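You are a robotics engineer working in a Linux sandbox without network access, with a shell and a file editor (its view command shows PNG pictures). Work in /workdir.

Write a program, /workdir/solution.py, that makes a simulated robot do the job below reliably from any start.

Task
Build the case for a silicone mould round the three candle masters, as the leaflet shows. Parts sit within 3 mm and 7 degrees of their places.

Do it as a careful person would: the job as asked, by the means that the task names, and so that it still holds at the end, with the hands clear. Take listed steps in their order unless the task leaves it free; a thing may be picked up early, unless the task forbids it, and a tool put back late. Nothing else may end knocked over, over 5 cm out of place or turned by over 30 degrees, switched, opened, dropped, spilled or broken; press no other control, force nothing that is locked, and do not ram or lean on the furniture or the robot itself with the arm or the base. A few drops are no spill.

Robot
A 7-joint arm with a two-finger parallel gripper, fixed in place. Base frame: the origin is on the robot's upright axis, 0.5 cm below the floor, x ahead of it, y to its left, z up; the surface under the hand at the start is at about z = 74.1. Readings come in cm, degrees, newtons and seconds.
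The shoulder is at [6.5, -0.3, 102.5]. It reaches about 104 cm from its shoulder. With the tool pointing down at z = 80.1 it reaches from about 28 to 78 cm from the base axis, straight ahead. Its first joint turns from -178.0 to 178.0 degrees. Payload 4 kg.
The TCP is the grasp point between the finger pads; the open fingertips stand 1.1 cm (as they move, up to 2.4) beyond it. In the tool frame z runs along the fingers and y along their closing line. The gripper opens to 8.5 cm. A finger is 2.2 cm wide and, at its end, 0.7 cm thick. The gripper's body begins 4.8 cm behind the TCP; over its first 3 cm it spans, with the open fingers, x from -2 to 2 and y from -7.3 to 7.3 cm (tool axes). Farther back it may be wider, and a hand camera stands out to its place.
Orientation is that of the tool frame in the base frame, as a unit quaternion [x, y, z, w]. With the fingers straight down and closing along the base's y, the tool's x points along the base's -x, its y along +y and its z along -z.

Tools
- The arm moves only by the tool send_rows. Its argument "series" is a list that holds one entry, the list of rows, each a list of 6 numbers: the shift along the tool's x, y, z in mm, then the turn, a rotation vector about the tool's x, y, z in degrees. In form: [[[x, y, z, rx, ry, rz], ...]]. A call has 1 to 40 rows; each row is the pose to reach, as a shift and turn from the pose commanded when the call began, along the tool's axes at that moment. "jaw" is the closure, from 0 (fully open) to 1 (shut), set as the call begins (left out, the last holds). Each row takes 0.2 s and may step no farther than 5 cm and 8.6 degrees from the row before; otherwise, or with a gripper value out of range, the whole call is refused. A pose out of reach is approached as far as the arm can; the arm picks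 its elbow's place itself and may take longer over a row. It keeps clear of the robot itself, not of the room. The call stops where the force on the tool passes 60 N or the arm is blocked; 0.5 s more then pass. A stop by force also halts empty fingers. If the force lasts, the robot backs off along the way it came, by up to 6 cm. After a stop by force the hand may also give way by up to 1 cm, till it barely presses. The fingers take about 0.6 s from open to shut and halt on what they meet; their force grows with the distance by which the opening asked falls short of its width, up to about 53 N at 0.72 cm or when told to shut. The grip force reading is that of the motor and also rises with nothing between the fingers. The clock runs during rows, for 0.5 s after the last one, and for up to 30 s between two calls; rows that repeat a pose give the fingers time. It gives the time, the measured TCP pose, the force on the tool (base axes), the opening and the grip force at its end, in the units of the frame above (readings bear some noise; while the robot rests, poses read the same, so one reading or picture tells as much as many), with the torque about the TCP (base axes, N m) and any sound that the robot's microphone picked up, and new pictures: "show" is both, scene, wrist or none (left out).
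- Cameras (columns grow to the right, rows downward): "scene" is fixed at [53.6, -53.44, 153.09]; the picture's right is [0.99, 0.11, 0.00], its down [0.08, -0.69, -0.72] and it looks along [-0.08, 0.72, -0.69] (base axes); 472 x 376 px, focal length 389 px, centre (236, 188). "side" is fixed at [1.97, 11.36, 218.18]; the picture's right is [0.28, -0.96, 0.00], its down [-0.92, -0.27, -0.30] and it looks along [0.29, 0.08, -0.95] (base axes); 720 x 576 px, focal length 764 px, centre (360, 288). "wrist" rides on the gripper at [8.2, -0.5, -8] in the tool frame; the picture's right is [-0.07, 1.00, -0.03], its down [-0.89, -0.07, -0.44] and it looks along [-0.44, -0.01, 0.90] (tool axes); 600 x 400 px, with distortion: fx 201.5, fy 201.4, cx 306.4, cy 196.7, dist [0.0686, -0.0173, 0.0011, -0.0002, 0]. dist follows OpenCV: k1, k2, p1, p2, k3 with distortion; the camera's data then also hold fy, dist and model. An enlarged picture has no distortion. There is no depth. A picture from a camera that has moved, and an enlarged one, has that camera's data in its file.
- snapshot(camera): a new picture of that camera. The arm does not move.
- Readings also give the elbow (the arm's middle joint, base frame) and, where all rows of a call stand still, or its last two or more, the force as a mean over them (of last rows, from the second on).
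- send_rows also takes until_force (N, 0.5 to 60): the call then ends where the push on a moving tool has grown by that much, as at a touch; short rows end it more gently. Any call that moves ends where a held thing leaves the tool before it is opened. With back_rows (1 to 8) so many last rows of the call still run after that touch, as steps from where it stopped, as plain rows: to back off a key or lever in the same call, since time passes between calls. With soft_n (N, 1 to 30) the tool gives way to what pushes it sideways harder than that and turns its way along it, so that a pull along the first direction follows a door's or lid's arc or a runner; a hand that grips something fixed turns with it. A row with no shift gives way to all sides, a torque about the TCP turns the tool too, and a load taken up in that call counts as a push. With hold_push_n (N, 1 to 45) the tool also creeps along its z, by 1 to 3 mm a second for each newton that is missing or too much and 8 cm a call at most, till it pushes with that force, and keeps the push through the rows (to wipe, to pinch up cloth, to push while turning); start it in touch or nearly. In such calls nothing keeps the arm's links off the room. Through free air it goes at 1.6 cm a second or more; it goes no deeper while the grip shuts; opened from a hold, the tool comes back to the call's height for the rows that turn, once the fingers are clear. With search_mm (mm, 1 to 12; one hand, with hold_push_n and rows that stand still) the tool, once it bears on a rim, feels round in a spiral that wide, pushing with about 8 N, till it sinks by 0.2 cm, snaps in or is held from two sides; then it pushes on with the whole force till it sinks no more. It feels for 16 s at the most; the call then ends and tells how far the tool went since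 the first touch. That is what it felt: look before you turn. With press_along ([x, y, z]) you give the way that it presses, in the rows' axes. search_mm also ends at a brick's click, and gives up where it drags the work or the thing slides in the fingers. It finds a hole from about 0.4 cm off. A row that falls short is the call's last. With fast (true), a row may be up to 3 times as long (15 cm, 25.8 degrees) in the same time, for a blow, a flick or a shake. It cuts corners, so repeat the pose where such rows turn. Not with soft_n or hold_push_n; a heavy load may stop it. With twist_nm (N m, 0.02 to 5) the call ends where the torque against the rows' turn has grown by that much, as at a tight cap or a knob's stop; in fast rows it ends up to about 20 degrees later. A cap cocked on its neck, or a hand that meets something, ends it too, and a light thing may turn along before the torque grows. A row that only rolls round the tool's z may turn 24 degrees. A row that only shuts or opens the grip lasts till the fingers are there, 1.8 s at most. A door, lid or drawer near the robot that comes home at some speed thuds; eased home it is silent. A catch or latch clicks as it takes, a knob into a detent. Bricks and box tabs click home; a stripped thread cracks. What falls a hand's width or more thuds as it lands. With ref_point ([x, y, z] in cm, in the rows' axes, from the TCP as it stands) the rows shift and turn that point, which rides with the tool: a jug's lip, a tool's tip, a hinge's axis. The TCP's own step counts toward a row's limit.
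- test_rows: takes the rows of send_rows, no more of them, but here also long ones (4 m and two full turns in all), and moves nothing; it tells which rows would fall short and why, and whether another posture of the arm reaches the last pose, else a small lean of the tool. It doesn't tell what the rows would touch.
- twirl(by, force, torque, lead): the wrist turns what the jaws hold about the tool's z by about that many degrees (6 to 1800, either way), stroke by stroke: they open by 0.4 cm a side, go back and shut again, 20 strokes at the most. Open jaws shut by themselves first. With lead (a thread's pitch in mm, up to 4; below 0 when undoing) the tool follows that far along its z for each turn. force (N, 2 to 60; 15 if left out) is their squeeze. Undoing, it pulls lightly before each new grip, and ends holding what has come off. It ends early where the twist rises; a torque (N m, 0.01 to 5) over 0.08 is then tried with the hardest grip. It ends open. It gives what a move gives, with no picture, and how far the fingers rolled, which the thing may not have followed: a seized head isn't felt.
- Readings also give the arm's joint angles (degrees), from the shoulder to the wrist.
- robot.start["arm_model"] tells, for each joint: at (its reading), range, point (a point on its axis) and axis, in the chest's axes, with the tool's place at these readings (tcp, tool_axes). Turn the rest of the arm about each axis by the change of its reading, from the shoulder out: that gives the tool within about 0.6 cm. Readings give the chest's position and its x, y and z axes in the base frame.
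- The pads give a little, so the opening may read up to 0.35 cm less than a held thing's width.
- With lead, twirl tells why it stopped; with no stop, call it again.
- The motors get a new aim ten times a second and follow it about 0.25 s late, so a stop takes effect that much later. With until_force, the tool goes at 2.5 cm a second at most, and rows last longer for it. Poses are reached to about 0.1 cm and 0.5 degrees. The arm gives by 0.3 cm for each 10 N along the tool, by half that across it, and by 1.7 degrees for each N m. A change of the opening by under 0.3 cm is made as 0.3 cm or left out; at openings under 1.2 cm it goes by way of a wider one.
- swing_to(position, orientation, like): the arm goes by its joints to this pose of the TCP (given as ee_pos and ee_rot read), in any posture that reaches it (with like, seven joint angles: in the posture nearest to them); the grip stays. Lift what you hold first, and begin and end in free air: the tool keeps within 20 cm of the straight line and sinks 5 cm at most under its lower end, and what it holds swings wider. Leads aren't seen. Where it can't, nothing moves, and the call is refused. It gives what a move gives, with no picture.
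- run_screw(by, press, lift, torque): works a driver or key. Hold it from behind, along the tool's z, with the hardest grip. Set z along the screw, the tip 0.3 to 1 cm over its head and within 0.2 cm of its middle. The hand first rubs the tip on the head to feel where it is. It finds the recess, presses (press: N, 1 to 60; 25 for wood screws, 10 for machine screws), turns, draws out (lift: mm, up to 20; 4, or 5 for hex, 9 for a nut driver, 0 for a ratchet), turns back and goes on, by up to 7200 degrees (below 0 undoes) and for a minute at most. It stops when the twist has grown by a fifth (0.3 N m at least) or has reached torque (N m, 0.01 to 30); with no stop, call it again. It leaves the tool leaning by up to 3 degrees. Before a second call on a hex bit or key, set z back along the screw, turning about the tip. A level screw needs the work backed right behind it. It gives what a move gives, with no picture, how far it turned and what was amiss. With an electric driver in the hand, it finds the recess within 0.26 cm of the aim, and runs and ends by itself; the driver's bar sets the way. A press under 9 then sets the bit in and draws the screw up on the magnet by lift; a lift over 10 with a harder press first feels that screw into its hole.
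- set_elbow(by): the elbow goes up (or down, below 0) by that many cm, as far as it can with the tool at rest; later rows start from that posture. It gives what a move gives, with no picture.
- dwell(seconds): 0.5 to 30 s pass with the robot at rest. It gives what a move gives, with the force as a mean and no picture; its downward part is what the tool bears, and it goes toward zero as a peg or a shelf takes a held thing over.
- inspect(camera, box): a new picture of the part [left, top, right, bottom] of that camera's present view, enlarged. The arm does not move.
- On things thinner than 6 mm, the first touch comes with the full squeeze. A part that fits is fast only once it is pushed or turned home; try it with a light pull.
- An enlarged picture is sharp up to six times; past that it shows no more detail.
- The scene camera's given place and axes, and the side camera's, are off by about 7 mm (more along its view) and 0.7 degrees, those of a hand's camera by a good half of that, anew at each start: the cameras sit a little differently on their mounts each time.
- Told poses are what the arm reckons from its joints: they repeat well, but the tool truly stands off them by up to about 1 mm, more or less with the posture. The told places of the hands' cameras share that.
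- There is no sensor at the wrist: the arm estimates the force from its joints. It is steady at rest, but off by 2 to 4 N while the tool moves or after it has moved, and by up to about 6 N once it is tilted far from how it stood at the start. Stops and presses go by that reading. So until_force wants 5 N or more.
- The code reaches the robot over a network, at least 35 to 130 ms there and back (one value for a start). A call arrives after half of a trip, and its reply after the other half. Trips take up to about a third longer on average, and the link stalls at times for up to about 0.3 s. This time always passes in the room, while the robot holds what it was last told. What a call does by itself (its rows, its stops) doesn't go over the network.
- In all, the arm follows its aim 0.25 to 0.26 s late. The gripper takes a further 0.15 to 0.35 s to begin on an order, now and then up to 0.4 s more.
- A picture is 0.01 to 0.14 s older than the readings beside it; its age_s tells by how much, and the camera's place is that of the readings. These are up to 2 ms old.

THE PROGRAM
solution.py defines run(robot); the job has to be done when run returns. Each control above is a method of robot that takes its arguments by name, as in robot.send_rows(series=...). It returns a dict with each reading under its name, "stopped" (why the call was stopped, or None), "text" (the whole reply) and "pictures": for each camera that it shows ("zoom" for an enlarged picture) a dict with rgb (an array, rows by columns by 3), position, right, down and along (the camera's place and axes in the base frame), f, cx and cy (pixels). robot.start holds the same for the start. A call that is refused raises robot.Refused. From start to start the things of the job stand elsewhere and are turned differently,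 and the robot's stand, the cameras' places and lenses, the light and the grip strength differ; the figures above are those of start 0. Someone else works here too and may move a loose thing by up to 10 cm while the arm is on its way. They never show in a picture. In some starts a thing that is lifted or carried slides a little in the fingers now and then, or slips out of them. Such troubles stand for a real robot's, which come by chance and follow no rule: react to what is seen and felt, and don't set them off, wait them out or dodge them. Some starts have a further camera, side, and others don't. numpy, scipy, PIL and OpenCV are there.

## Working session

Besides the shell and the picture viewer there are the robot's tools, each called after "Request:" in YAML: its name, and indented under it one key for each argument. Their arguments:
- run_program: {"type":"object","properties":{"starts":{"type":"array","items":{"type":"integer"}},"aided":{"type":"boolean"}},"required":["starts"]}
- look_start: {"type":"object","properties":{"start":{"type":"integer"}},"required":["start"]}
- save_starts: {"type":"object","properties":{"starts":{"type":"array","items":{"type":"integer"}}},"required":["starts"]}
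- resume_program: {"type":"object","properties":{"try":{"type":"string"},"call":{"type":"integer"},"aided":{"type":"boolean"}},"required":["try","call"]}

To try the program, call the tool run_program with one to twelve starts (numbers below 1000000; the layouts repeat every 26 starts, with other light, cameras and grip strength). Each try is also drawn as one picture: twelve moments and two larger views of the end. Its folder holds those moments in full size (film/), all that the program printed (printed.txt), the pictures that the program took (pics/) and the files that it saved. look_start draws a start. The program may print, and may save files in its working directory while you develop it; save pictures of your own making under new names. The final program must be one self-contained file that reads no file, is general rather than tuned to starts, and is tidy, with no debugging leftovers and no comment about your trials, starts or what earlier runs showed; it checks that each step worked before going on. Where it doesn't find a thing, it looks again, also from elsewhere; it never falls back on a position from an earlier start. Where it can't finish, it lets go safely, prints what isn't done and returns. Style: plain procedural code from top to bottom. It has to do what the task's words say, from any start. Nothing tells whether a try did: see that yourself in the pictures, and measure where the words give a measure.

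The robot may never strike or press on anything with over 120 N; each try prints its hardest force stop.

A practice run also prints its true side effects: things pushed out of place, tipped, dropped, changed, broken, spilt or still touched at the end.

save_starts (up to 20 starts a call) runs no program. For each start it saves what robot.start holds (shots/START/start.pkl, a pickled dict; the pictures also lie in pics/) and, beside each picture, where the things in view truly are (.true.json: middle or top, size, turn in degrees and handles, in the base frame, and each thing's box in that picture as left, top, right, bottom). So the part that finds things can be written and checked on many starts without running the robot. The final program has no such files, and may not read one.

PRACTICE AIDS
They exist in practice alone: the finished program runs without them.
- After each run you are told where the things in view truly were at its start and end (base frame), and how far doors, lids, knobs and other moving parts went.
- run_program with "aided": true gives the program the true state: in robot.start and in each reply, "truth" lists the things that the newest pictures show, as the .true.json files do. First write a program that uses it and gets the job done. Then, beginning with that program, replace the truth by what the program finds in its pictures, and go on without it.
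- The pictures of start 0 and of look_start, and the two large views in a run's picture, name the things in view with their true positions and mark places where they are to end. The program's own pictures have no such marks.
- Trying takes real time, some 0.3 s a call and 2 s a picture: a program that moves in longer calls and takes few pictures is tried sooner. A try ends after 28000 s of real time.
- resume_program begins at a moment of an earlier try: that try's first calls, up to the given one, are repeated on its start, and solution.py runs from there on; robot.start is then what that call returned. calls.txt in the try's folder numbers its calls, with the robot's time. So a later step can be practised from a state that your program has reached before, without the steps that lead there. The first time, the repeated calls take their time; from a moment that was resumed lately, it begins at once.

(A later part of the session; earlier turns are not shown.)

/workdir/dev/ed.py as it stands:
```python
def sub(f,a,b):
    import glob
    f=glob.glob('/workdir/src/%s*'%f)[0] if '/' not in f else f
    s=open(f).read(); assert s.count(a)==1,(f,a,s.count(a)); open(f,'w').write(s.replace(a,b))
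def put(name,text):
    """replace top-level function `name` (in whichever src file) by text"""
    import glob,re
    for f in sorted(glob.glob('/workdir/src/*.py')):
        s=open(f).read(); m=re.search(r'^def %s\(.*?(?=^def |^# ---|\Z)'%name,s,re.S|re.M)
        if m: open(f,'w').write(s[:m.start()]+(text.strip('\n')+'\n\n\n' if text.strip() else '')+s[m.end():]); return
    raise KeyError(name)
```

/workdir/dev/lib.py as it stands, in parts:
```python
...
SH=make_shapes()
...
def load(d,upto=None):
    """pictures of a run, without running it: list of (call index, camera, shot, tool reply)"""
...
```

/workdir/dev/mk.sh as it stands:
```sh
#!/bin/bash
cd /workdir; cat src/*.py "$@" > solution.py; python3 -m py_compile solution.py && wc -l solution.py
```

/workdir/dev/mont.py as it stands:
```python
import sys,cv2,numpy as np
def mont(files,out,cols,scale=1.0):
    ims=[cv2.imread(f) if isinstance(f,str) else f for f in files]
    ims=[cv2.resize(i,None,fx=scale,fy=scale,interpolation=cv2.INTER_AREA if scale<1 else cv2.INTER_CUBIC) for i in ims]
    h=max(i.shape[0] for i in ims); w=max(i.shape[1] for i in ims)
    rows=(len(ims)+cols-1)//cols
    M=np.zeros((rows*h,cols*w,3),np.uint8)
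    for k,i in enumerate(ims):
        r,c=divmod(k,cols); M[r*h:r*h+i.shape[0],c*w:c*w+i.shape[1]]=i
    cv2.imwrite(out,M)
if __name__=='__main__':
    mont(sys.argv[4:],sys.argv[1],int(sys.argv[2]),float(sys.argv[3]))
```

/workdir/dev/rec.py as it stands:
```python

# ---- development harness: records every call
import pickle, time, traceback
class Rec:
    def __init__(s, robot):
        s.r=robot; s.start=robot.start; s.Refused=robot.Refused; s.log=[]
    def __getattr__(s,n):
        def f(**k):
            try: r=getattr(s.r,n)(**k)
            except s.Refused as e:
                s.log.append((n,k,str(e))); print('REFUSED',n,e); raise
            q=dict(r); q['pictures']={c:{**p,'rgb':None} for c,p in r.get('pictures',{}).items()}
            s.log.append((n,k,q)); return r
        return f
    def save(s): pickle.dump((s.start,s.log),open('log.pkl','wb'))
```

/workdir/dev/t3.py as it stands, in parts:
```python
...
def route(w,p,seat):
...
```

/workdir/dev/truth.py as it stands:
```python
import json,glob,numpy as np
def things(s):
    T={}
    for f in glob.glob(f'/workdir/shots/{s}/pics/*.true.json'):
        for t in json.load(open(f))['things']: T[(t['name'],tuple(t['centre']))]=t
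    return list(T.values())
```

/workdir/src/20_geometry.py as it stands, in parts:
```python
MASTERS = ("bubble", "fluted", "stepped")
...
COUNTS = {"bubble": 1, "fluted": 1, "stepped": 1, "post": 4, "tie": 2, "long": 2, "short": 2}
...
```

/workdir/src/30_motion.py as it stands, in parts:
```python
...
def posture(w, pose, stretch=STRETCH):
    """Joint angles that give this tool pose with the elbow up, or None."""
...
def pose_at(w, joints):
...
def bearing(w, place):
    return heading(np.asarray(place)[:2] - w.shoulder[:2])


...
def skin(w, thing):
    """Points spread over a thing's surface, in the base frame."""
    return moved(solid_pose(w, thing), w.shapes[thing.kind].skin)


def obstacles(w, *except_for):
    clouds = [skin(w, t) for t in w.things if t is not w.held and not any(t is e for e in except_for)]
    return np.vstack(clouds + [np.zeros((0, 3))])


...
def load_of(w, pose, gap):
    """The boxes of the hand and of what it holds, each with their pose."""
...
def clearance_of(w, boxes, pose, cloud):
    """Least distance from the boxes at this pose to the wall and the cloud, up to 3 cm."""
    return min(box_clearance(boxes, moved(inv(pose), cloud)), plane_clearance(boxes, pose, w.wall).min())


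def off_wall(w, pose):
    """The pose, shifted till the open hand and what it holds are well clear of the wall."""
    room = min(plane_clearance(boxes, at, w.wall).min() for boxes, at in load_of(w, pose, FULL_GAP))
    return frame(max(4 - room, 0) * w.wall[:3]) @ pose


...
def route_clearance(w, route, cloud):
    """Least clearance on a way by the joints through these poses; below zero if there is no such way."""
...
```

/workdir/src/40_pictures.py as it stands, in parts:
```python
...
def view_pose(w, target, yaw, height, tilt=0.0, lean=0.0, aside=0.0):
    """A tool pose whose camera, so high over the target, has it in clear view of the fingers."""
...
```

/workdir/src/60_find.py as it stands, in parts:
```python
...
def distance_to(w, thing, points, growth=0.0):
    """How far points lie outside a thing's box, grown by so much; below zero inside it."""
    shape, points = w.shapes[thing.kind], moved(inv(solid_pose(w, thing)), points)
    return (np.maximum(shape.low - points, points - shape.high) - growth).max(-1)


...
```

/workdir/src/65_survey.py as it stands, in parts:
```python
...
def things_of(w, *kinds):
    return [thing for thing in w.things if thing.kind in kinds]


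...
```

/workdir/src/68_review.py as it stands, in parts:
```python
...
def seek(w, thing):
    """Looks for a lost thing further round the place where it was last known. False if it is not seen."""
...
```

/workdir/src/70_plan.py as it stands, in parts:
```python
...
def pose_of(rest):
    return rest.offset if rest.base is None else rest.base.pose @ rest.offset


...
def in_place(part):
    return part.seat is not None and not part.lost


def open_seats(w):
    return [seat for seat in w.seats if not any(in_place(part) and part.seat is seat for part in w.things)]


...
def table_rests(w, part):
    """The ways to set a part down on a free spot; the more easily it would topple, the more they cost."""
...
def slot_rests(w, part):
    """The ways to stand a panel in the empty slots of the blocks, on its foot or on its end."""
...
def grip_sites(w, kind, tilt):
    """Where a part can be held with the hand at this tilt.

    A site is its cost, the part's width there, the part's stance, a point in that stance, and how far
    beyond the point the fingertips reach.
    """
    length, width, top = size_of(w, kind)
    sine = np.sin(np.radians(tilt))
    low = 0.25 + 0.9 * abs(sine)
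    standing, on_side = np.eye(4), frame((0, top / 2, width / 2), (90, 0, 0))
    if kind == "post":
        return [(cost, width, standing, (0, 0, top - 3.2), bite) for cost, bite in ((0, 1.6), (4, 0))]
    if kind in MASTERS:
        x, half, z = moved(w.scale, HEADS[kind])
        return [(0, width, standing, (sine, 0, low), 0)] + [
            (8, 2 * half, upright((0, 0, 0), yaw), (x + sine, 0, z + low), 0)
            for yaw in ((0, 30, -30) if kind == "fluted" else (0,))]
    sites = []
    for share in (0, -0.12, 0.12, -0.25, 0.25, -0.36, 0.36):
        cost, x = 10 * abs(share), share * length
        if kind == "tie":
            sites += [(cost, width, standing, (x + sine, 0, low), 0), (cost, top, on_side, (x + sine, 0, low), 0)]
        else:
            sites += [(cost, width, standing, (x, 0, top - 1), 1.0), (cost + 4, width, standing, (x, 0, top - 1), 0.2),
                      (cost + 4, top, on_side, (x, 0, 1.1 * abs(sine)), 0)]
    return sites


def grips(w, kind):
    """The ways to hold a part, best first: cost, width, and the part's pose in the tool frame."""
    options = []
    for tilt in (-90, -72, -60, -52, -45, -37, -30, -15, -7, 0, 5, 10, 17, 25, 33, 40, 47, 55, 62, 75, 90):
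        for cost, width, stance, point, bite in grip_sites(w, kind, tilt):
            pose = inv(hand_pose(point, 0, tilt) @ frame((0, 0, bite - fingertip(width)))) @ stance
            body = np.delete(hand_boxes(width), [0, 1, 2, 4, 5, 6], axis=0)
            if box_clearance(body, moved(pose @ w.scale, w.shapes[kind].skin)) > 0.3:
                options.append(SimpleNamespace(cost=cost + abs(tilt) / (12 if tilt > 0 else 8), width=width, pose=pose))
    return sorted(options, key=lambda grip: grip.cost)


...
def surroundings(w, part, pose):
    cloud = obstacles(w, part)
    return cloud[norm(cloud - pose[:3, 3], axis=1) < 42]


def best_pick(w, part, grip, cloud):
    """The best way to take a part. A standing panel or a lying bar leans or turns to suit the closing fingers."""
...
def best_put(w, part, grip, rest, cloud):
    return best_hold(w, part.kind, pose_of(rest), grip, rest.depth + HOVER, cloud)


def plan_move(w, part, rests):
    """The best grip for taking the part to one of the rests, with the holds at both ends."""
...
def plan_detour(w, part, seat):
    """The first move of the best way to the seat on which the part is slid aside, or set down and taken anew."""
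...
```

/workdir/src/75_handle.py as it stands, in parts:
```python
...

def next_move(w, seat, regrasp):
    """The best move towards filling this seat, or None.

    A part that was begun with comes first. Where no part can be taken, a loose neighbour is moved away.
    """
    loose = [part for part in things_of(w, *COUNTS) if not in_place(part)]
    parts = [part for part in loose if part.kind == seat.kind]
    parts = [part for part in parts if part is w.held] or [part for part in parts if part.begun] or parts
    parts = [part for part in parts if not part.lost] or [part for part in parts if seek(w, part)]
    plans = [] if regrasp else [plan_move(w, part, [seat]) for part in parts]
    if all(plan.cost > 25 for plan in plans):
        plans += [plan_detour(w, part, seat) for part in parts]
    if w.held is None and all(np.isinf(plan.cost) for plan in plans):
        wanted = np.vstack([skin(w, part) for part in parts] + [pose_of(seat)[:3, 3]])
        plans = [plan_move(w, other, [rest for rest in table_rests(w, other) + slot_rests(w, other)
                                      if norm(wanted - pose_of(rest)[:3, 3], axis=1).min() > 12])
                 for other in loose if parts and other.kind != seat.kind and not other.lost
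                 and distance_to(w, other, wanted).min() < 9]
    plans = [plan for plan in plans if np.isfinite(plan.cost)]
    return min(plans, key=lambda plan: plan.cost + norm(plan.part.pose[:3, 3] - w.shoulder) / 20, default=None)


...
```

```bash
cd /workdir; cat dev/calls.py; python3 dev/calls.py 024_start10 62 80 j | cut -c1-200; grep -n "" runs/024_start8/log.txt | sed -n '20,75p' | cut -c1-170
```

```text
import sys,pickle,numpy as np,re
d=sys.argv[1] if '/' in sys.argv[1] else 'runs/'+sys.argv[1]; a,b=map(int,sys.argv[2:4])
start,log=pickle.load(open(d+'/log.pkl','rb')); L=open(d+'/log.txt').read().splitlines()
for i in range(a,b):
    for l in L:
        if l.startswith('[%d]'%i): print('   ',l[:150])
    n,k,r=log[i]
    if isinstance(r,str): print(i,n,'REFUSED',r); continue
    if 'ee_pos' in r and n not in('inspect','snapshot'): print(i,n[:5],len(k['series'][0]) if 'series' in k else '',{q:round(v,2) for q,v in k.items() if q in('jaw','until_force')} or '',r['ee_pos'],'F',r['force'],'g',r['finger_gap'],r['gripper_force'],np.round(r['joint angles']).astype(int) if len(sys.argv)>4 else '',(r['stopped'] or '')[:90])
62 send_ 9  [31.81, 51.24, 88.67] F [0.9, -0.1, -1.2] g 4.4 71.0 [ 81  76  16  21  21 116 -37] 
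63 send_ 6 {'jaw': 0.41} [31.81, 51.25, 88.7] F [0.7, -0.3, -0.1] g 5.0 0.1 [ 81  76  16  21  21 117 -37] 
64 send_ 6 {'jaw': 1.0} [31.81, 51.25, 88.7] F [0.7, -0.2, 0.0] g 0.0 59.7 [ 81  76  16  21  21 117 -37] 
    [65] LOST by harness bubble
    [65] GRASP FAILED None 0.0 11.38
65 send_ 6 {'jaw': 0.25} [31.81, 51.25, 88.7] F [0.7, -0.3, 0.0] g 6.36 0.1 [ 81  76  16  21  21 117 -37] 
66 send_ 5  [31.84, 51.38, 92.41] F [1.0, -0.2, 0.7] g 6.36 0.0 [ 86  75  50  21  -6 117 -27] 
67 send_ 6 {'jaw': 0.0} [31.84, 51.37, 92.4] F [0.9, -0.3, 0.7] g 8.53 0.0 [ 86  75  49  21  -6 117 -27] 
    [68] REVIEW [32.77 49.7  87.06]
    [69] still plate [-0.01  0.    0.01 -0.04  0.25 -0.04] [89] [89]
    [69] still block [ 0.01 -0.29  0.14  1.07 -0.07 -0.61] [54] [54]
    [69] confirm bubble [-0.15  0.02  0.02 -0.01 -0.11 -0.02] [11] [121]
    [69] confirm fluted [ 0.    0.01  0.02 -0.05 -0.03  0.4 ] [159] [172]
    [69] still post [ 0.03  0.02  0.02 -0.53  0.12 -0.3 ] [100] [103]
    [69] still tie [ 0.04 -0.04  0.01  0.15  0.55 -0.21] [102] [105]
    [69] still long [0. 0. 0. 0. 0. 0.] [0] [0]
    [69] still short [ 0.03 -0.04  0.05  0.19  0.19 -0.08] [87] [87]
    [69] search bubble 0.69 False
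    [70] TRUTH bubble candle master [38.7, 45.9, 76.8] 159.0 92 z0 -0.1
    [70] REVIEW [32.77 49.7  87.06]
    [71] confirm plate [-0.08 -0.02  0.    0.    0.   -0.15] [156] [157]
    [71] confirm block [ 0.1  -0.41  0.    0.   -0.   -0.61] [88] [108]
    [71] confirm bubble [-0.1   0.02 -0.05 -0.01 -0.39  0.14] [17] [156]
    [71] confirm fluted [-0.    0.    0.01 -0.04 -0.    0.14] [177] [179]
    [71] confirm post [ 0.06  0.08 -0.01 -0.04 -0.1  -0.56] [174] [175]
    [71] still tie [ 0.06 -0.05  0.04  0.07  0.16 -0.53] [156] [156]
    [71] confirm long [ 0.07  0.3   0.01 -0.08 -0.19  0.66] [127] [127]
    [71] confirm short [ 0.03  0.3  -0.   -0.09 -0.07  0.83] [132] [132]
    [71] search bubble 0.69 False
    [72] REVIEW [11.64 61.08 87.06]
    [73] still bubble [-0.06  0.01  0.03 -0.18 -0.38  0.08] [16] [153]
    [73] confirm bubble [-0.03  0.03 -0.2  -0.   -0.49  0.43] [20] [157]
    [73] still fluted [-0.01 -0.01  0.02 -0.44  0.25 -0.09] [180] [181]
    [73] confirm tie [ 0.11 -0.03  0.01  0.    0.   -0.64] [154] [156]
    [73] still short [0. 0. 0. 0. 0. 0.] [0] [0]
    [73] search bubble 0.69 False
    [74] REVIEW [53.9  38.32 87.06]
    [75] confirm plate [0.1  0.02 0.   0.   0.   0.05] [310] [310]
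    [75] still block [ 0.   -0.01  0.01  0.33  0.03 -0.3 ] [68] [72]
    [75] still bubble [0. 0. 0. 0. 0. 0.] [0] [69]
    [75] confirm bubble [0. 0. 0. 0. 0. 0.] [0] [69]
    [75] still fluted [ 0.02 -0.02 -0.    0.17  0.25 -0.04] [67] [67]
    [75] still post [0. 0. 0. 0. 0. 0.] [0] [0]
    [75] confirm post [ 0.01  0.02 -0.01  0.02 -0.05 -0.99] [170] [175]
    [75] still post [0. 0. 0. 0. 0. 0.] [0] [0]
    [75] still tie [-0.02 -0.01 -0.01 -0.15  0.06 -0.12] [94] [94]
    [75] still long [-0.   -0.   -0.   -0.14  0.    0.03] [40] [40]
    [75] still short [-0.   -0.01  0.   -0.01  0.01  0.07] [32] [32]
    [75] search bubble 0.74 (array([38.63, 46.02, 76.87]), array([-0.06,  1.  , -0.03]))
    [76] == bubble 125.1 cost 8 pick [-36.   3.] put [55. -0.] x-1.0 w4.4 r57 -> seat
76 swing   [38.75, 45.82, 89.57] F [2.3, -0.4, 0.4] g 8.53 0.1 [74 43  1 84 42 62 59] 
    [79] confirm bubble [-0.06  0.03 -0.01 -0.16  2.69  0.3 ] [ 90 143] [150 152]
79 send_ 6 {'jaw': 0.25} [38.77, 45.83, 89.58] F [2.3, -0.4, 0.4] g 6.43 0.0 [74 43  1 84 42 62 59] 
20:[83] == bubble 138.7 cost 9 pick [-37.   0.] put [55.  0.] x-1.1 w3.6 r46 -> seat
21:[86] confirm bubble [ 0.07 -0.    0.03 -0.03  0.41 -0.02] [147 138] [156 144]
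22:[89] still bubble [ 0.04 -0.03 -0.08 -0.21 -0.24  0.12] [115] [120]
23:[93] hold  [-0.01  0.   -0.03] [-0.09 -0.24 -0.01] [102  88] [110  90]
24:[98] base [-0.01 -0.05  0.01 -0.05] [184] [184]
25:[100] hold  [ 0.01  0.01 -0.01] [ 0.04 -0.08 -0.01] [101 104] [109 107]
26:[102] down stopped in row 5: the force on [ 0.05 -0.03  0.05] [0.3, 0.5, 4.1] 3.64
27:[107] confirm bubble [ 0.04  0.02  0.01  0.14 -0.13  0.31] [127 144] [129 146]
28:[107] == fluted 194.4 cost 3 pick [0. 0.] put [0. 0.] x0.0 w3.6 r72 -> seat
29:[110] confirm fluted [-0.09 -0.05  0.09  0.02  0.    0.76] [125 175] [136 175]
30:[113] still fluted [ 0.03  0.    0.01  0.23 -0.39  0.45] [120] [151]
31:[118] LOST by harness fluted
32:[118] GRASP FAILED None 0.0 11.28
33:[121] REVIEW [50.17 57.16 76.84]
34:[131] confirm block [ 0.   -0.01  0.    0.    0.   -0.02] [ 96  28 138  52 112] [119  30 142 102 113]
35:[131] confirm fluted [ 0.04 -0.07 -0.13 -0.03 -0.4   2.08] [34 26 27 31  7] [137 142 137 177 121]
36:[131] confirm stepped [-0.04 -0.03  0.02 -0.01 -0.1   0.67] [ 81  34  48 106  89] [ 82  36  53 130  89]
37:[131] confirm long [ 0.01 -0.01 -0.05 -0.32 -0.06 -0.1 ] [159  26 156 153 147] [161  26 162 153 147]
38:[131] confirm short [ 0.06  0.04 -0.04  0.17 -0.05  0.02] [132   2 122 131 130] [132   3 132 132 130]
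39:[131] search fluted 0.83 (array([38.08, 63.29, 67.12]), array([ 0., -0., -1.]))
40:[132] TRUTH fluted candle master [38.0, 63.2, 67.1] -31.0 180 z0 -0.0
41:[132] == fluted 241.2 cost 4 pick [0. 0.] put [-0. -0.] x0.0 w0.3 r60 -> SLOT[-0.  0.  1.]
42:[135] confirm long [ 0.01 -0.01 -0.02 -0.27  0.09 -0.01] [152 152] [152 152]
43:[138] still long [-0.06  0.1   0.04  0.56 -0.04  0.05] [226] [228]
44:[142] hold  [-0.04 -0.   -0.  ] [ 0.08 -0.2   0.2 ] [155 132] [157 144]
45:[145] base [-0.01  0.07 -0.01 -0.02] [72] [72]
46:[147] hold  [-0.01  0.01  0.01] [-0.14  0.08 -0.18] [141 135] [143 143]
47:[149] down stopped in row 6: the force on [ 0.04 -0.02 -0.05] [-1.1, -0.3, 1.8] 0.37
48:[154] confirm long [ 0.05  0.01 -0.21  3.44 -0.02  0.14] [137 123] [150 123]
49:[154] == fluted 288.8 cost 4 pick [ 0. -3.] put [-0. -0.] x0.0 w0.3 r60 -> SLOT[-0.  0.  1.]
50:[157] confirm long [-0.02  0.02 -0.14  0.34 -0.1  -0.15] [142 142] [150 150]
51:[160] still long [ 0.02  0.03  0.01 -0.25  0.18 -0.08] [129] [136]
52:[164] hold  [-0.02  0.01  0.  ] [-0.02 -0.03  0.22] [129 125] [150 144]
53:[167] base [ 0.02  0.02 -0.   -0.02] [70] [73]
54:[169] hold SLID [ 0.02 -0.07  0.47] [-0.6   0.13 -0.18] [131 137] [141 139]
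55:[171] base [-0.    0.04 -0.   -0.01] [72] [73]
56:[173] hold  [-0.01  0.02 -0.  ] [ 0.23 -0.01  0.06] [140 136] [143 138]
57:[175] down stopped in row 6: the force on [ 0.05 -0.04  0.13] [-0.3, -0.5, 1.6] 0.37
58:[180] confirm long [ 0.04 -0.03 -0.2   3.04 -0.04  0.16] [130 126] [150 126]
59:[180] == fluted 327.7 cost 4 pick [ 0. -3.] put [-0. -0.] x0.0 w0.3 r60 -> SLOT[-0.  0.  1.]
60:[183] confirm long [-0.01  0.05 -0.15  0.72 -0.1  -0.2 ] [141 142] [150 150]
61:[186] still long [ 0.01  0.07  0.04  0.21  0.26 -0.01] [222] [226]
62:[190] hold  [0.02 0.01 0.  ] [-0.01  0.01  0.26] [139 130] [151 144]
63:[193] base [ 0.01 -0.01 -0.   -0.01] [69] [73]
64:[195] hold  [ 0.01 -0.04  0.01] [-0.37 -0.   -0.04] [141 135] [151 142]
65:[197] down  [ 0.01 -0.02 -0.34] [0.6, -1.1, 5.6] 0.37
66:[202] confirm long [ 0.1  -0.05 -0.15 -0.55  0.01 -0.21] [143 123] [152 123]
67:[202] == fluted 364.8 cost 4 pick [-0.  1.] put [-0. -0.] x0.0 w0.3 r60 -> SLOT[-0.  0.  1.]
68:[205] confirm long [-0.03 -0.02 -0.09 -0.14 -0.03 -0.02] [144 142] [152 150]
69:[208] still long [ 0.    0.05  0.   -0.05 -0.02 -0.05] [131] [136]
70:[212] hold SLID [-0.04  0.01 -0.34] [ 0.21 -0.51  0.22] [158 143] [166 147]
71:[216] base [-0.01 -0.01 -0.   -0.08] [71] [73]
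72:[218] hold  [ 0.   -0.06 -0.01] [-0.56  0.16 -0.05] [147 144] [163 145]
73:[220] down stopped in row 6: the force on [ 0.04 -0.02  0.48] [-1.0, -1.2, 1.0] 0.37
74:[221] PUSH [ 0.05 -0.08  0.47]
75:[223] base [-0.01  0.05 -0.   -0.05] [71] [73]
```

```bash
cd /workdir && cat dev/lib.py dev/t10.py dev/t11.py dev/h6.py dev/ed.py dev/t6.py; ls runs/024_start8 runs/024_start10
```

```text
import sys,glob,pickle,time; sys.path.insert(0,'/workdir/dev')
from mont import mont
for _f in sorted(glob.glob('/workdir/src/*.py')): exec(compile(open(_f).read(),_f,'exec'))
np.set_printoptions(precision=2,suppress=True,linewidth=170)
SH=make_shapes()
def sets(only=None):
    for k,(w,P,T) in sorted(pickle.load(open('/workdir/dev/sets.pkl','rb')).items()):
        if only and k not in only: continue
        w.shapes=SH
        for p in P: p.rgb=cv2.GaussianBlur(p.raw.astype(np.float32),(0,0),0.8); p.free=p.free.astype(np.float32)
        yield k,w,P,T
        for p in P: p.rgb=None; p.maps={}; p.free=None
KIND={'mould':'plate','corner':'post','panel':'block'}
def kind_of(t): n=t['name'].split()[0]; return KIND.get(n,n)
def true_thing(t):
    k=kind_of(t); return SimpleNamespace(kind=k,pose=upright([*t['centre'][:2],t['foot_top_z'][0]],t['yaw']+(90 if k=='tie' else 0)),placed=False)
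def draw(w,p,things,im=None,col=(0,255,0)):
    im=np.clip(p.rgb[:,:,::-1],0,255).astype('uint8').copy() if im is None else im
    for t in things:
        for q in outline(w.shapes[t.kind],p,inv(eye(w,p))@solid_pose(w,t))[1]:
            if 0<=q[0]<im.shape[1]-1 and 0<=q[1]<im.shape[0]-1: im[int(round(q[1])),int(round(q[0]))]=col
    return im
def load(d,upto=None):
    """pictures of a run, without running it: list of (call index, camera, shot, tool reply)"""
    d=d if '/' in d else '/workdir/runs/'+d
    start,log=pickle.load(open(d+'/log.pkl','rb')); files=sorted(glob.glob(d+'/pics/*_zoom.png'),key=lambda f:int(f.split('/')[-1].split('_')[0]))
    w=SimpleNamespace(**pickle.load(open(d+'/w.pkl','rb'))); w.shapes=SH; w.held=None
    out=[];last=start;j=0
    for i,(n,k,r) in enumerate(log):
        if isinstance(r,str): continue
        if n=='inspect': out.append((i,k['camera'],r['pictures']['zoom'],files[j] if j<len(files) else None,last)); j+=1
        elif 'ee_pos' in r: last=r
    def pic(j):
        i,c,shot,f,last=out[j]; note(w,last); raw=cv2.imread(f)[:,:,::-1]
        p=make_picture(w,c,{**shot,'rgb':raw}); p.raw=raw; p.tool=w.tool; p.gap=w.gap; p.call=i; return p
    return w,pic,out,log
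def LOG(*a): print('   ',*a)
def calls(d,idx,wfile=None):
    """world + pictures taken at these call numbers"""
    w,pic,out,log=load(d)
    if wfile: vars(w).update(pickle.load(open('/workdir/runs/%s/%s'%(d,wfile),'rb'))); w.held=None
    return w,[pic(j) for i in idx for j in range(len(out)) if out[j][0]==i]
from lib import *
import lib; lib.LOG=lambda *a:0
def case(d,n):
    L=open('runs/%s/log.txt'%d).read().splitlines(); num=lambda l:int(l.split(']')[0][1:])
    l=[l for l in L if l.startswith('[%d] REVIEW'%n)][0]; place=np.array(l.split('[')[2].rstrip(']').split(),float)
    m=min(num(l) for l in L if l[0]=='[' and num(l)>n); w,P=calls(d,range(n,m),'wr%d.pkl'%n); middle=np.r_[place[:2],w.plate.pose[2,3]]
    if not hasattr(w,'wall'): w.wall=pickle.load(open('runs/%s/wall.pkl'%d,'rb')); w.failed_holds=[]
    for t in things_of(w,*BASES,*COUNTS):
        if norm(t.pose[:2,3]-middle[:2])<17: confirm(w,t,P)
    return w,P,middle
if __name__=='__main__':
  for a in sys.argv[1:]:
    d,n=a.split(':'); w,P,middle=case(d,int(n))
    for t in w.things:
        if t.lost:
            t0=time.time(); print(a,t.kind,len(P))
            others=[o for o in all_but(w,t,*riders(w,t)) if not o.lost]
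            for rs in sightings(w,t,P,middle,24,others):
                r=max(rs,key=lambda r:r.share); c=credibility(w,t.kind,r,P,others)
                if r.share>.55: print('   %.2f cred %.2f col %.2f'%(r.share,c,getattr(r,'colour',-1)),r.in_view.sum(),moved(r.pose,centre_of(w,t.kind)),r.pose[2,:3],'%.0fs'%(time.time()-t0))
from t3 import *
for d,kind in (('018_start0','short'),('018_start2','long'),('020_start2','long'),('018_start6','long'),('018_start7','long'),('018_start7','short')):
    w=SimpleNamespace(**pickle.load(open('runs/%s/w.pkl'%d,'rb'))); w.shapes=SH; w.failed_holds=[]; [(setattr(t,'seat',None),set_pose(w,t,t.pose)) for t in w.things]
    n=np.array([-w.wall[1],w.wall[0],0]); w.brink=np.r_[n,-n@w.shoulder-35]
    p=[t for t in things_of(w,kind) if abs(t.pose[2,2])<.6][0]; t0=time.time()
    print(d,kind,route(w,p,[s for s in open_seats(w) if s.kind==kind][0]),'%.0fs'%(time.time()-t0),flush=True)

# resume harness: goes on from a pickled world (RESUME = run folder, log index)
def run(robot):
    global ROB,W
    ROB=Rec(robot); d=pickle.load(open('/workdir/runs/%s/wr%d.pkl'%RESUME,'rb')); ROB.start=d['robot'].start; KNOWN.extend(ROB.start.get('truth') or [])
    w=W=SimpleNamespace(**d); w.robot=ROB; w.shapes=make_shapes()
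    if not hasattr(w,'brink'): n=np.array([-w.wall[1],w.wall[0],0]); w.brink=np.r_[n,-n@w.shoulder-35]
    w.failed_holds=[]
    for t in w.things: t.seat=getattr(t,'seat',None)
    for t in things_of(w,*COUNTS): lost=t.lost; set_pose(w,t,t.pose); t.lost=lost
    l=[l for l in open('/workdir/runs/%s/log.txt'%RESUME[0]) if l.startswith('[%d] REVIEW'%RESUME[1])][0]
    try:
        review(w,np.array(l.split('[')[2].strip().rstrip(']').split(),float)); build(w); print([s.kind for s in open_seats(w)]); withdraw(w)
    finally: ROB.save(); dump(w)
def sub(f,a,b):
    import glob
    f=glob.glob('/workdir/src/%s*'%f)[0] if '/' not in f else f
    s=open(f).read(); assert s.count(a)==1,(f,a,s.count(a)); open(f,'w').write(s.replace(a,b))
def put(name,text):
    """replace top-level function `name` (in whichever src file) by text"""
    import glob,re
    for f in sorted(glob.glob('/workdir/src/*.py')):
        s=open(f).read(); m=re.search(r'^def %s\(.*?(?=^def |^# ---|\Z)'%name,s,re.S|re.M)
        if m: open(f,'w').write(s[:m.start()]+(text.strip('\n')+'\n\n\n' if text.strip() else '')+s[m.end():]); return
    raise KeyError(name)
from t3 import *
rng=np.random.default_rng(int(sys.argv[1]))
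for n in range(int(sys.argv[2])):
  for kind,stance in (('post',(0,90,0)),('bubble',(0,91,0)),('stepped',(0,106,0)),('tie',(90,0,0)),('long',(90,0,0)),('short',(90,0,0))):
    if kind not in sys.argv[3].split(','): continue
    k=rng.integers(26); w=world(k); t0=time.time()
    for seat in w.seats:
        if seat.kind==kind: break
        c=[p for p in things_of(w,seat.kind) if not p.placed]
        if c: c[0].pose=pose_of(seat); c[0].placed=True
    p=things_of(w,kind)[0]; turn=frame(turn=stance)@frame(-centre_of(w,kind)); low=moved(turn@w.scale,w.shapes[kind].points)[:,2].min()
    z=w.plate.pose[2,3]-low
    if kind in PANELS:
        b=min(things_of(w,'block'),key=lambda b:norm(b.pose[:3,3]-p.pose[:3,3])); c=moved(b.pose,(0,-2 if kind=='long' else 1,0))
        p.pose=upright((*c[:2],z+2*w.scale[2,2]),heading(b.pose[:3,0])+rng.uniform(-4,4))@turn
    else: p.pose=upright((*p.pose[:2,3],z),rng.uniform(0,360))@turn
    cl=surroundings(w,p,p.pose); picks=[round(np.degrees(np.arctan2(g.pose[0,2],-g.pose[2,2]))) for g in grips(w,kind) if np.isfinite(best_pick(w,p,g,cl).cost)] if kind not in PANELS else ''
    print(k,kind,'dir %.0f'%((heading(p.pose[:3,2])-bearing(w,p.pose[:3,3])+180)%360-180),sorted(set(picks)),'r%.0f'%norm((p.pose[:3,3]-w.shoulder)[:2]),route(w,p,seat),'%.0fs'%(time.time()-t0),flush=True)
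runs/024_start10:
calls.txt
film
film.png
holds.pkl
log.pkl
log.txt
pics
printed.txt
solution.py
w.pkl
w0.pkl
wr113.pkl
wr164.pkl
wr210.pkl
wr261.pkl
wr440.pkl
wr454.pkl
wr530.pkl
wr567.pkl
wr68.pkl
wr70.pkl
wr72.pkl
wr74.pkl

runs/024_start8:
calls.txt
film
film.png
holds.pkl
log.pkl
log.txt
pics
printed.txt
solution.py
w.pkl
w0.pkl
wr121.pkl
wr255.pkl
wr281.pkl
wr68.pkl
```

```bash
cd /workdir && cat dev/t3.py && cat > /tmp/a.py <<'EOF'
import sys; sys.path.insert(0,'/workdir/dev')
from lib import *
import lib
w=SimpleNamespace(**pickle.load(open('runs/024_start10/wr68.pkl','rb'))); w.shapes=SH
print(w.reply['joint angles'], w.aim[:3,3], pose_at(w,np.array(w.reply['joint angles']))[:3,3], posture(w,w.aim))
middle=np.r_[32.77,49.7,w.plate.pose[2,3]]
cloud=obstacles(w)
print('now',[clearance_of(w,b,at,cloud) for b,at in load_of(w,w.aim,w.gap)])
for yaw, tilt, lean, aside in ((-90, -22, 0, 0), (-90, 10, 22, 12), (-90, 0, -8, -17), (-50, 35, 0, 0)):
    g=off_wall(w,view_pose(w, middle, bearing(w, middle) + yaw, 32, tilt, lean, aside))
    a,b=np.array(w.reply['joint angles']),posture(w,g)
    print(g[:3,3],b,route_clearance(w,[g],cloud))
    if b is not None: print(np.array([pose_at(w,q)[2,3] for q in np.linspace(a,b,8)]))
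EOF
python3 /tmp/a.py
```

```text
from lib import *
from truth import things
def world(k):
    T=things(k); st=pickle.load(open(f'shots/{k}/start.pkl','rb')); w=make_world(SimpleNamespace(start=st))
    pl=[t for t in T if 'plate' in t['name']][0]; s=pl['size'][0]/25; h=[t for t in T if 'post' in t['name']][0]['size'][2]/8.5
    w.scale=np.diag([s,s,h,1]); w.things=[t for t in map(true_thing,T) if t.kind in list(COUNTS)+['plate']]; w.plate=things_of(w,'plate')[0]
    for t in w.things: t.lost=False
    for l in things_of(w,'long'):
        if l.pose[:3,1]@direction(bearing(w,l.pose[:3,3]))>0: l.pose=l.pose@upright((0,0,0),180)
        add_thing(w,'block',l.pose@frame((0,2.2*s,-.57*h)))
    if w.plate.pose[:3,0]@direction(bearing(w,w.plate.pose[:3,3])-90)<0: w.plate.pose=w.plate.pose@upright((0,0,0),180)
    w.ahead=bearing(w,w.plate.pose[:3,3]); w.table_bounds = ConvexHull(obstacles(w)[:, :2]).equations; w.seats=make_seats(w,MASTERS); return w
def say(pl):
    g=inv(pl.grip.pose); t=lambda p:np.degrees(np.arcsin(p[2,0])); lean=np.degrees(np.arcsin(pl.pick.way[0][2,1]))
    a,b=t(pl.pick.way[0]),t(pl.put.way[0])
    return '%.0f'%pl.cost+('t%.0f'%a if abs(a)>1 else '')+('>%.0f'%b if abs(a-b)>1 else '')+('x%.0f'%g[0,3] if abs(g[0,3])>1 else '')+('w%.1f'%pl.grip.width if pl.grip.cost>=4 else '')+('L%.0f'%lean if abs(lean)>1 else '')
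def route(w,p,seat):
    out=''
    for n in range(6):
        pl=plan_move(w,p,[seat])
        if pl.cost>25: pl=min(pl,plan_detour(w,p,seat),key=lambda q:q.cost)
        if not np.isfinite(pl.cost): out+='NONE(%d,%d)'%(norm((p.pose[:3,3]-w.shoulder)[:2]),norm((pose_of(seat)[:3,3]-w.shoulder)[:2])); break
        if pl.rest is None: out+='SLIDE%.0f%s%.0f/'%(pl.cost,(pl.way[-1]-pl.way[2])[:2,3].round(),turn_of(pl.way[-1]@inv(pl.way[2]))[2]); p.pose=pl.goal; continue
        out+=say(pl); p.pose=pose_of(pl.rest)
        if pl.rest is seat: break
        out+='/%s/'%('slot' if pl.rest.base else 'tab')
    p.pose=pose_of(seat); return out
if __name__=='__main__':
  for k in map(int,sys.argv[1:]) if sys.argv[1:] else range(26):
    w=world(k); out='%2d'%k; t0=time.time()
    for seat in w.seats:
        plans=[(plan_move(w,p,[seat]),p) for p in things_of(w,seat.kind) if not p.placed]
        if not plans: out+=' %s:?'%seat.kind[:2]; continue
        pl,p=min(plans,key=lambda a:a[0].cost); p.placed=True
        r=route(w,p,seat)
        if pl.cost>5.5: out+=' '+seat.kind[:2]+r
    print(out,'%.0fs'%(time.time()-t0),flush=True)
[86.5, 74.6, 49.4, 21.1, -5.8, 117.3, -27.4] [31.75 50.81 95.33] [31.47 51.16 93.38] None
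now [np.float64(0.6106036914630968)]
[ 42.29  44.23 102.37] [ 39.79  43.81   0.    49.47 -20.42  94.97 -68.4 ] 0.0
[ 93.38  92.85  92.79  93.33  94.56  96.51  99.15 102.37]
[34.82 65.17 98.3 ] [  71.73   44.51    0.     56.39   15.05   59.51 -103.5 ] 0.0
[93.38 93.08 92.87 92.89 93.29 94.23 95.87 98.3 ]
[22.97 34.11 99.15] [ 63.37  18.82   0.    94.67  -0.24  74.51 -91.59] 0.0
[93.38 94.68 95.57 96.3  97.04 97.84 98.61 99.15]
[17.2  46.16 96.16] [  98.28   25.31    0.    101.93   42.2    58.47 -111.2 ] 0.0
[93.38 95.01 95.94 96.32 96.38 96.29 96.2  96.16]
```

```bash
cd /workdir && cat > /tmp/e.py <<'EOF'
import sys; sys.path.insert(0,'/workdir/dev')
from ed import *
put('next_move','''
def plan_room(w, parts, seat):
    """Moves that take a loose neighbour away from these parts and their seat."""
    wanted = np.vstack([skin(w, part) for part in parts] + [pose_of(seat)[:3, 3]])
    plans = []
    for other in things_of(w, *COUNTS):
        if other.kind != seat.kind and not (other.lost or in_place(other)) and distance_to(w, other, wanted).min() < 9:
            rests = [rest for rest in table_rests(w, other) + slot_rests(w, other)
                     if distance_to(w, SimpleNamespace(kind=other.kind, pose=pose_of(rest)), wanted).min() > 10]
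            plans.append(plan_move(w, other, rests))
    return plans


def next_move(w, seat, regrasp):
    """The best move towards filling this seat, or None.

    A part that was begun with comes first. Where no part can be taken, a loose neighbour is moved away.
    """
    parts = [part for part in things_of(w, seat.kind) if not in_place(part)]
    parts = [part for part in parts if part is w.held] or [part for part in parts if part.begun] or parts
    parts = [part for part in parts if not part.lost] or [part for part in parts if seek(w, part)]
    plans = [] if regrasp else [plan_move(w, part, [seat]) for part in parts]
    if all(plan.cost > 25 for plan in plans):
        plans += [plan_detour(w, part, seat) for part in parts]
    if parts and w.held is None and all(np.isinf(plan.cost) for plan in plans):
        plans = plan_room(w, parts, seat)
    plans = [plan for plan in plans if np.isfinite(plan.cost)]
    return min(plans, key=lambda plan: plan.cost + norm(plan.part.pose[:3, 3] - w.shoulder) / 20, default=None)
''')
sub('70','''    for tilt in (-90, -72, -60, -52, -45, -37, -30, -15, -7, 0, 5, 10, 17, 25, 33, 40, 47, 55, 62, 75, 90):
''','''    tilts = (-90, -72, -60, -52, -45, -37, -30, -15, -7, 0, 5, 10, 17, 25, 33, 40, 47, 55, 62, 75, 90)
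    for tilt in tilts + (-135, 135, 180) * (kind in MASTERS):
''')
sub('70','''    if kind in MASTERS:
        x, half, z''','''    if abs(tilt) > 90:
        return [(6, width, standing, (sine, 0, 1.3), 0)]
    if kind in MASTERS:
        x, half, z''')
EOF
python3 /tmp/e.py; cat > /tmp/a.py <<'EOF'
import sys; sys.path.insert(0,'/workdir/dev')
from t3 import *
w=SimpleNamespace(**pickle.load(open('runs/024_start8/wr121.pkl','rb'))); w.shapes=SH
w2=SimpleNamespace(**pickle.load(open('runs/024_start8/w.pkl','rb')))
p=things_of(w,'fluted')[0]; p.pose=things_of(w2,'fluted')[0].pose; p.lost=False
print(p.pose, w.wall@p.pose[:,3])
t0=time.time(); print(route(w,p,open_seats(w)[0]),time.time()-t0)
EOF
python3 /tmp/a.py
```

```text
[[-0.52 -0.85  0.   38.08]
 [-0.85  0.52 -0.01 63.31]
 [ 0.   -0.   -1.   69.5 ]
 [ 0.    0.    0.    1.  ]] 21.029957724943507
NONE(70,50) 7.215704679489136
```

```bash
cd /workdir && cat >> /tmp/a.py <<'EOF'
p.pose=things_of(w2,'fluted')[0].pose
cl=surroundings(w,p,p.pose); R=table_rests(w,p); print([(round(r.cost,1),pose_of(r)[2,2].round(1)) for r in R])
for g in grips(w,'fluted'):
    tilt=round(np.degrees(np.arctan2(g.pose[0,2],-g.pose[2,2])))
    if abs(tilt)>=90: print(tilt,g.cost,g.width,best_pick(w,p,g,cl).cost,[round(best_put(w,p,g,r,surroundings(w,p,pose_of(r))).cost,1) for r in R])
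EOF
python3 /tmp/a.py | cut -c1-400 | sed 's/np.float64//g'
```

```text
[[-0.52 -0.85  0.   38.08]
 [-0.85  0.52 -0.01 63.31]
 [ 0.   -0.   -1.   69.5 ]
 [ 0.    0.    0.    1.  ]] 21.029957724943507
NONE(70,50) 7.259917259216309
[((1.3), (1.0)), ((1.3), (1.0)), ((1.3), (1.0)), ((1.3), (1.0)), ((1.0), (0.0)), ((1.0), (0.0)), ((1.0), (0.0)), ((1.0), (0.0)), ((1.0), (0.0)), ((1.0), (0.0)), ((8.9), (0.9)), (np
90 7.5 3.64973055561185 inf [inf, inf, inf, inf, (1.0), (1.1), (1.2), (1.3), inf, (1.2), inf, inf, inf, inf, inf, inf]
-90 11.25 3.64973055561185 inf [inf, inf, inf, inf, inf, (1.3), (1.2), (1.1), (1.0), (1.2), inf, inf, inf, inf, inf, inf]
90 15.5 3.2673778307382273 inf [inf, inf, inf, inf, (1.0), (1.1), (1.2), (1.3), inf, (1.2), inf, inf, inf, inf, inf, inf]
90 15.5 3.2673778307382273 inf [inf, inf, inf, inf, inf, inf, inf, inf, inf, inf, inf, inf, inf, inf, inf, inf]
90 15.5 3.2673778307382273 inf [inf, inf, inf, inf, inf, inf, inf, inf, inf, inf, inf, inf, inf, inf, inf, inf]
135 17.25 3.64973055561185 inf [inf, inf, inf, inf, inf, (1.0), (2.6), inf, inf, (1.4), inf, inf, inf, inf, inf, inf]
-90 19.25 3.2673778307382273 inf [inf, inf, inf, inf, inf, (1.3), (1.2), (1.2), (1.0), (1.2), inf, inf, inf, inf, inf, inf]
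-90 19.25 3.2673778307382273 inf [inf, inf, inf, inf, inf, inf, inf, inf, inf, inf, inf, inf, inf, inf, inf, inf]
-90 19.25 3.2673778307382273 inf [inf, inf, inf, inf, inf, inf, inf, inf, inf, inf, inf, inf, inf, inf, inf, inf]
180 21.0 3.64973055561185 1.011664315868432 [inf, inf, inf, inf, inf, inf, inf, inf, inf, inf, inf, inf, inf, inf, inf, inf]
-135 22.875 3.64973055561185 1.0160959789547583 [inf, inf, inf, inf, inf, inf, inf, inf, inf, inf, inf, inf, inf, inf, inf, inf]
```

```bash
cd /workdir && sed -i 's/tilts + (-135, 135, 180)/tilts + (-125, 145)/' src/70_plan.py && python3 /tmp/a.py | sed -n 5p; sed -i "s/print('REFUSED',n,e); //" dev/rec.py; dev/mk.sh dev/rec.py dev/h4.py
```

```text
42t55>-35x1w3.6/tab/9t53>-37w3.6 8.487145185470581
1846 solution.py
```

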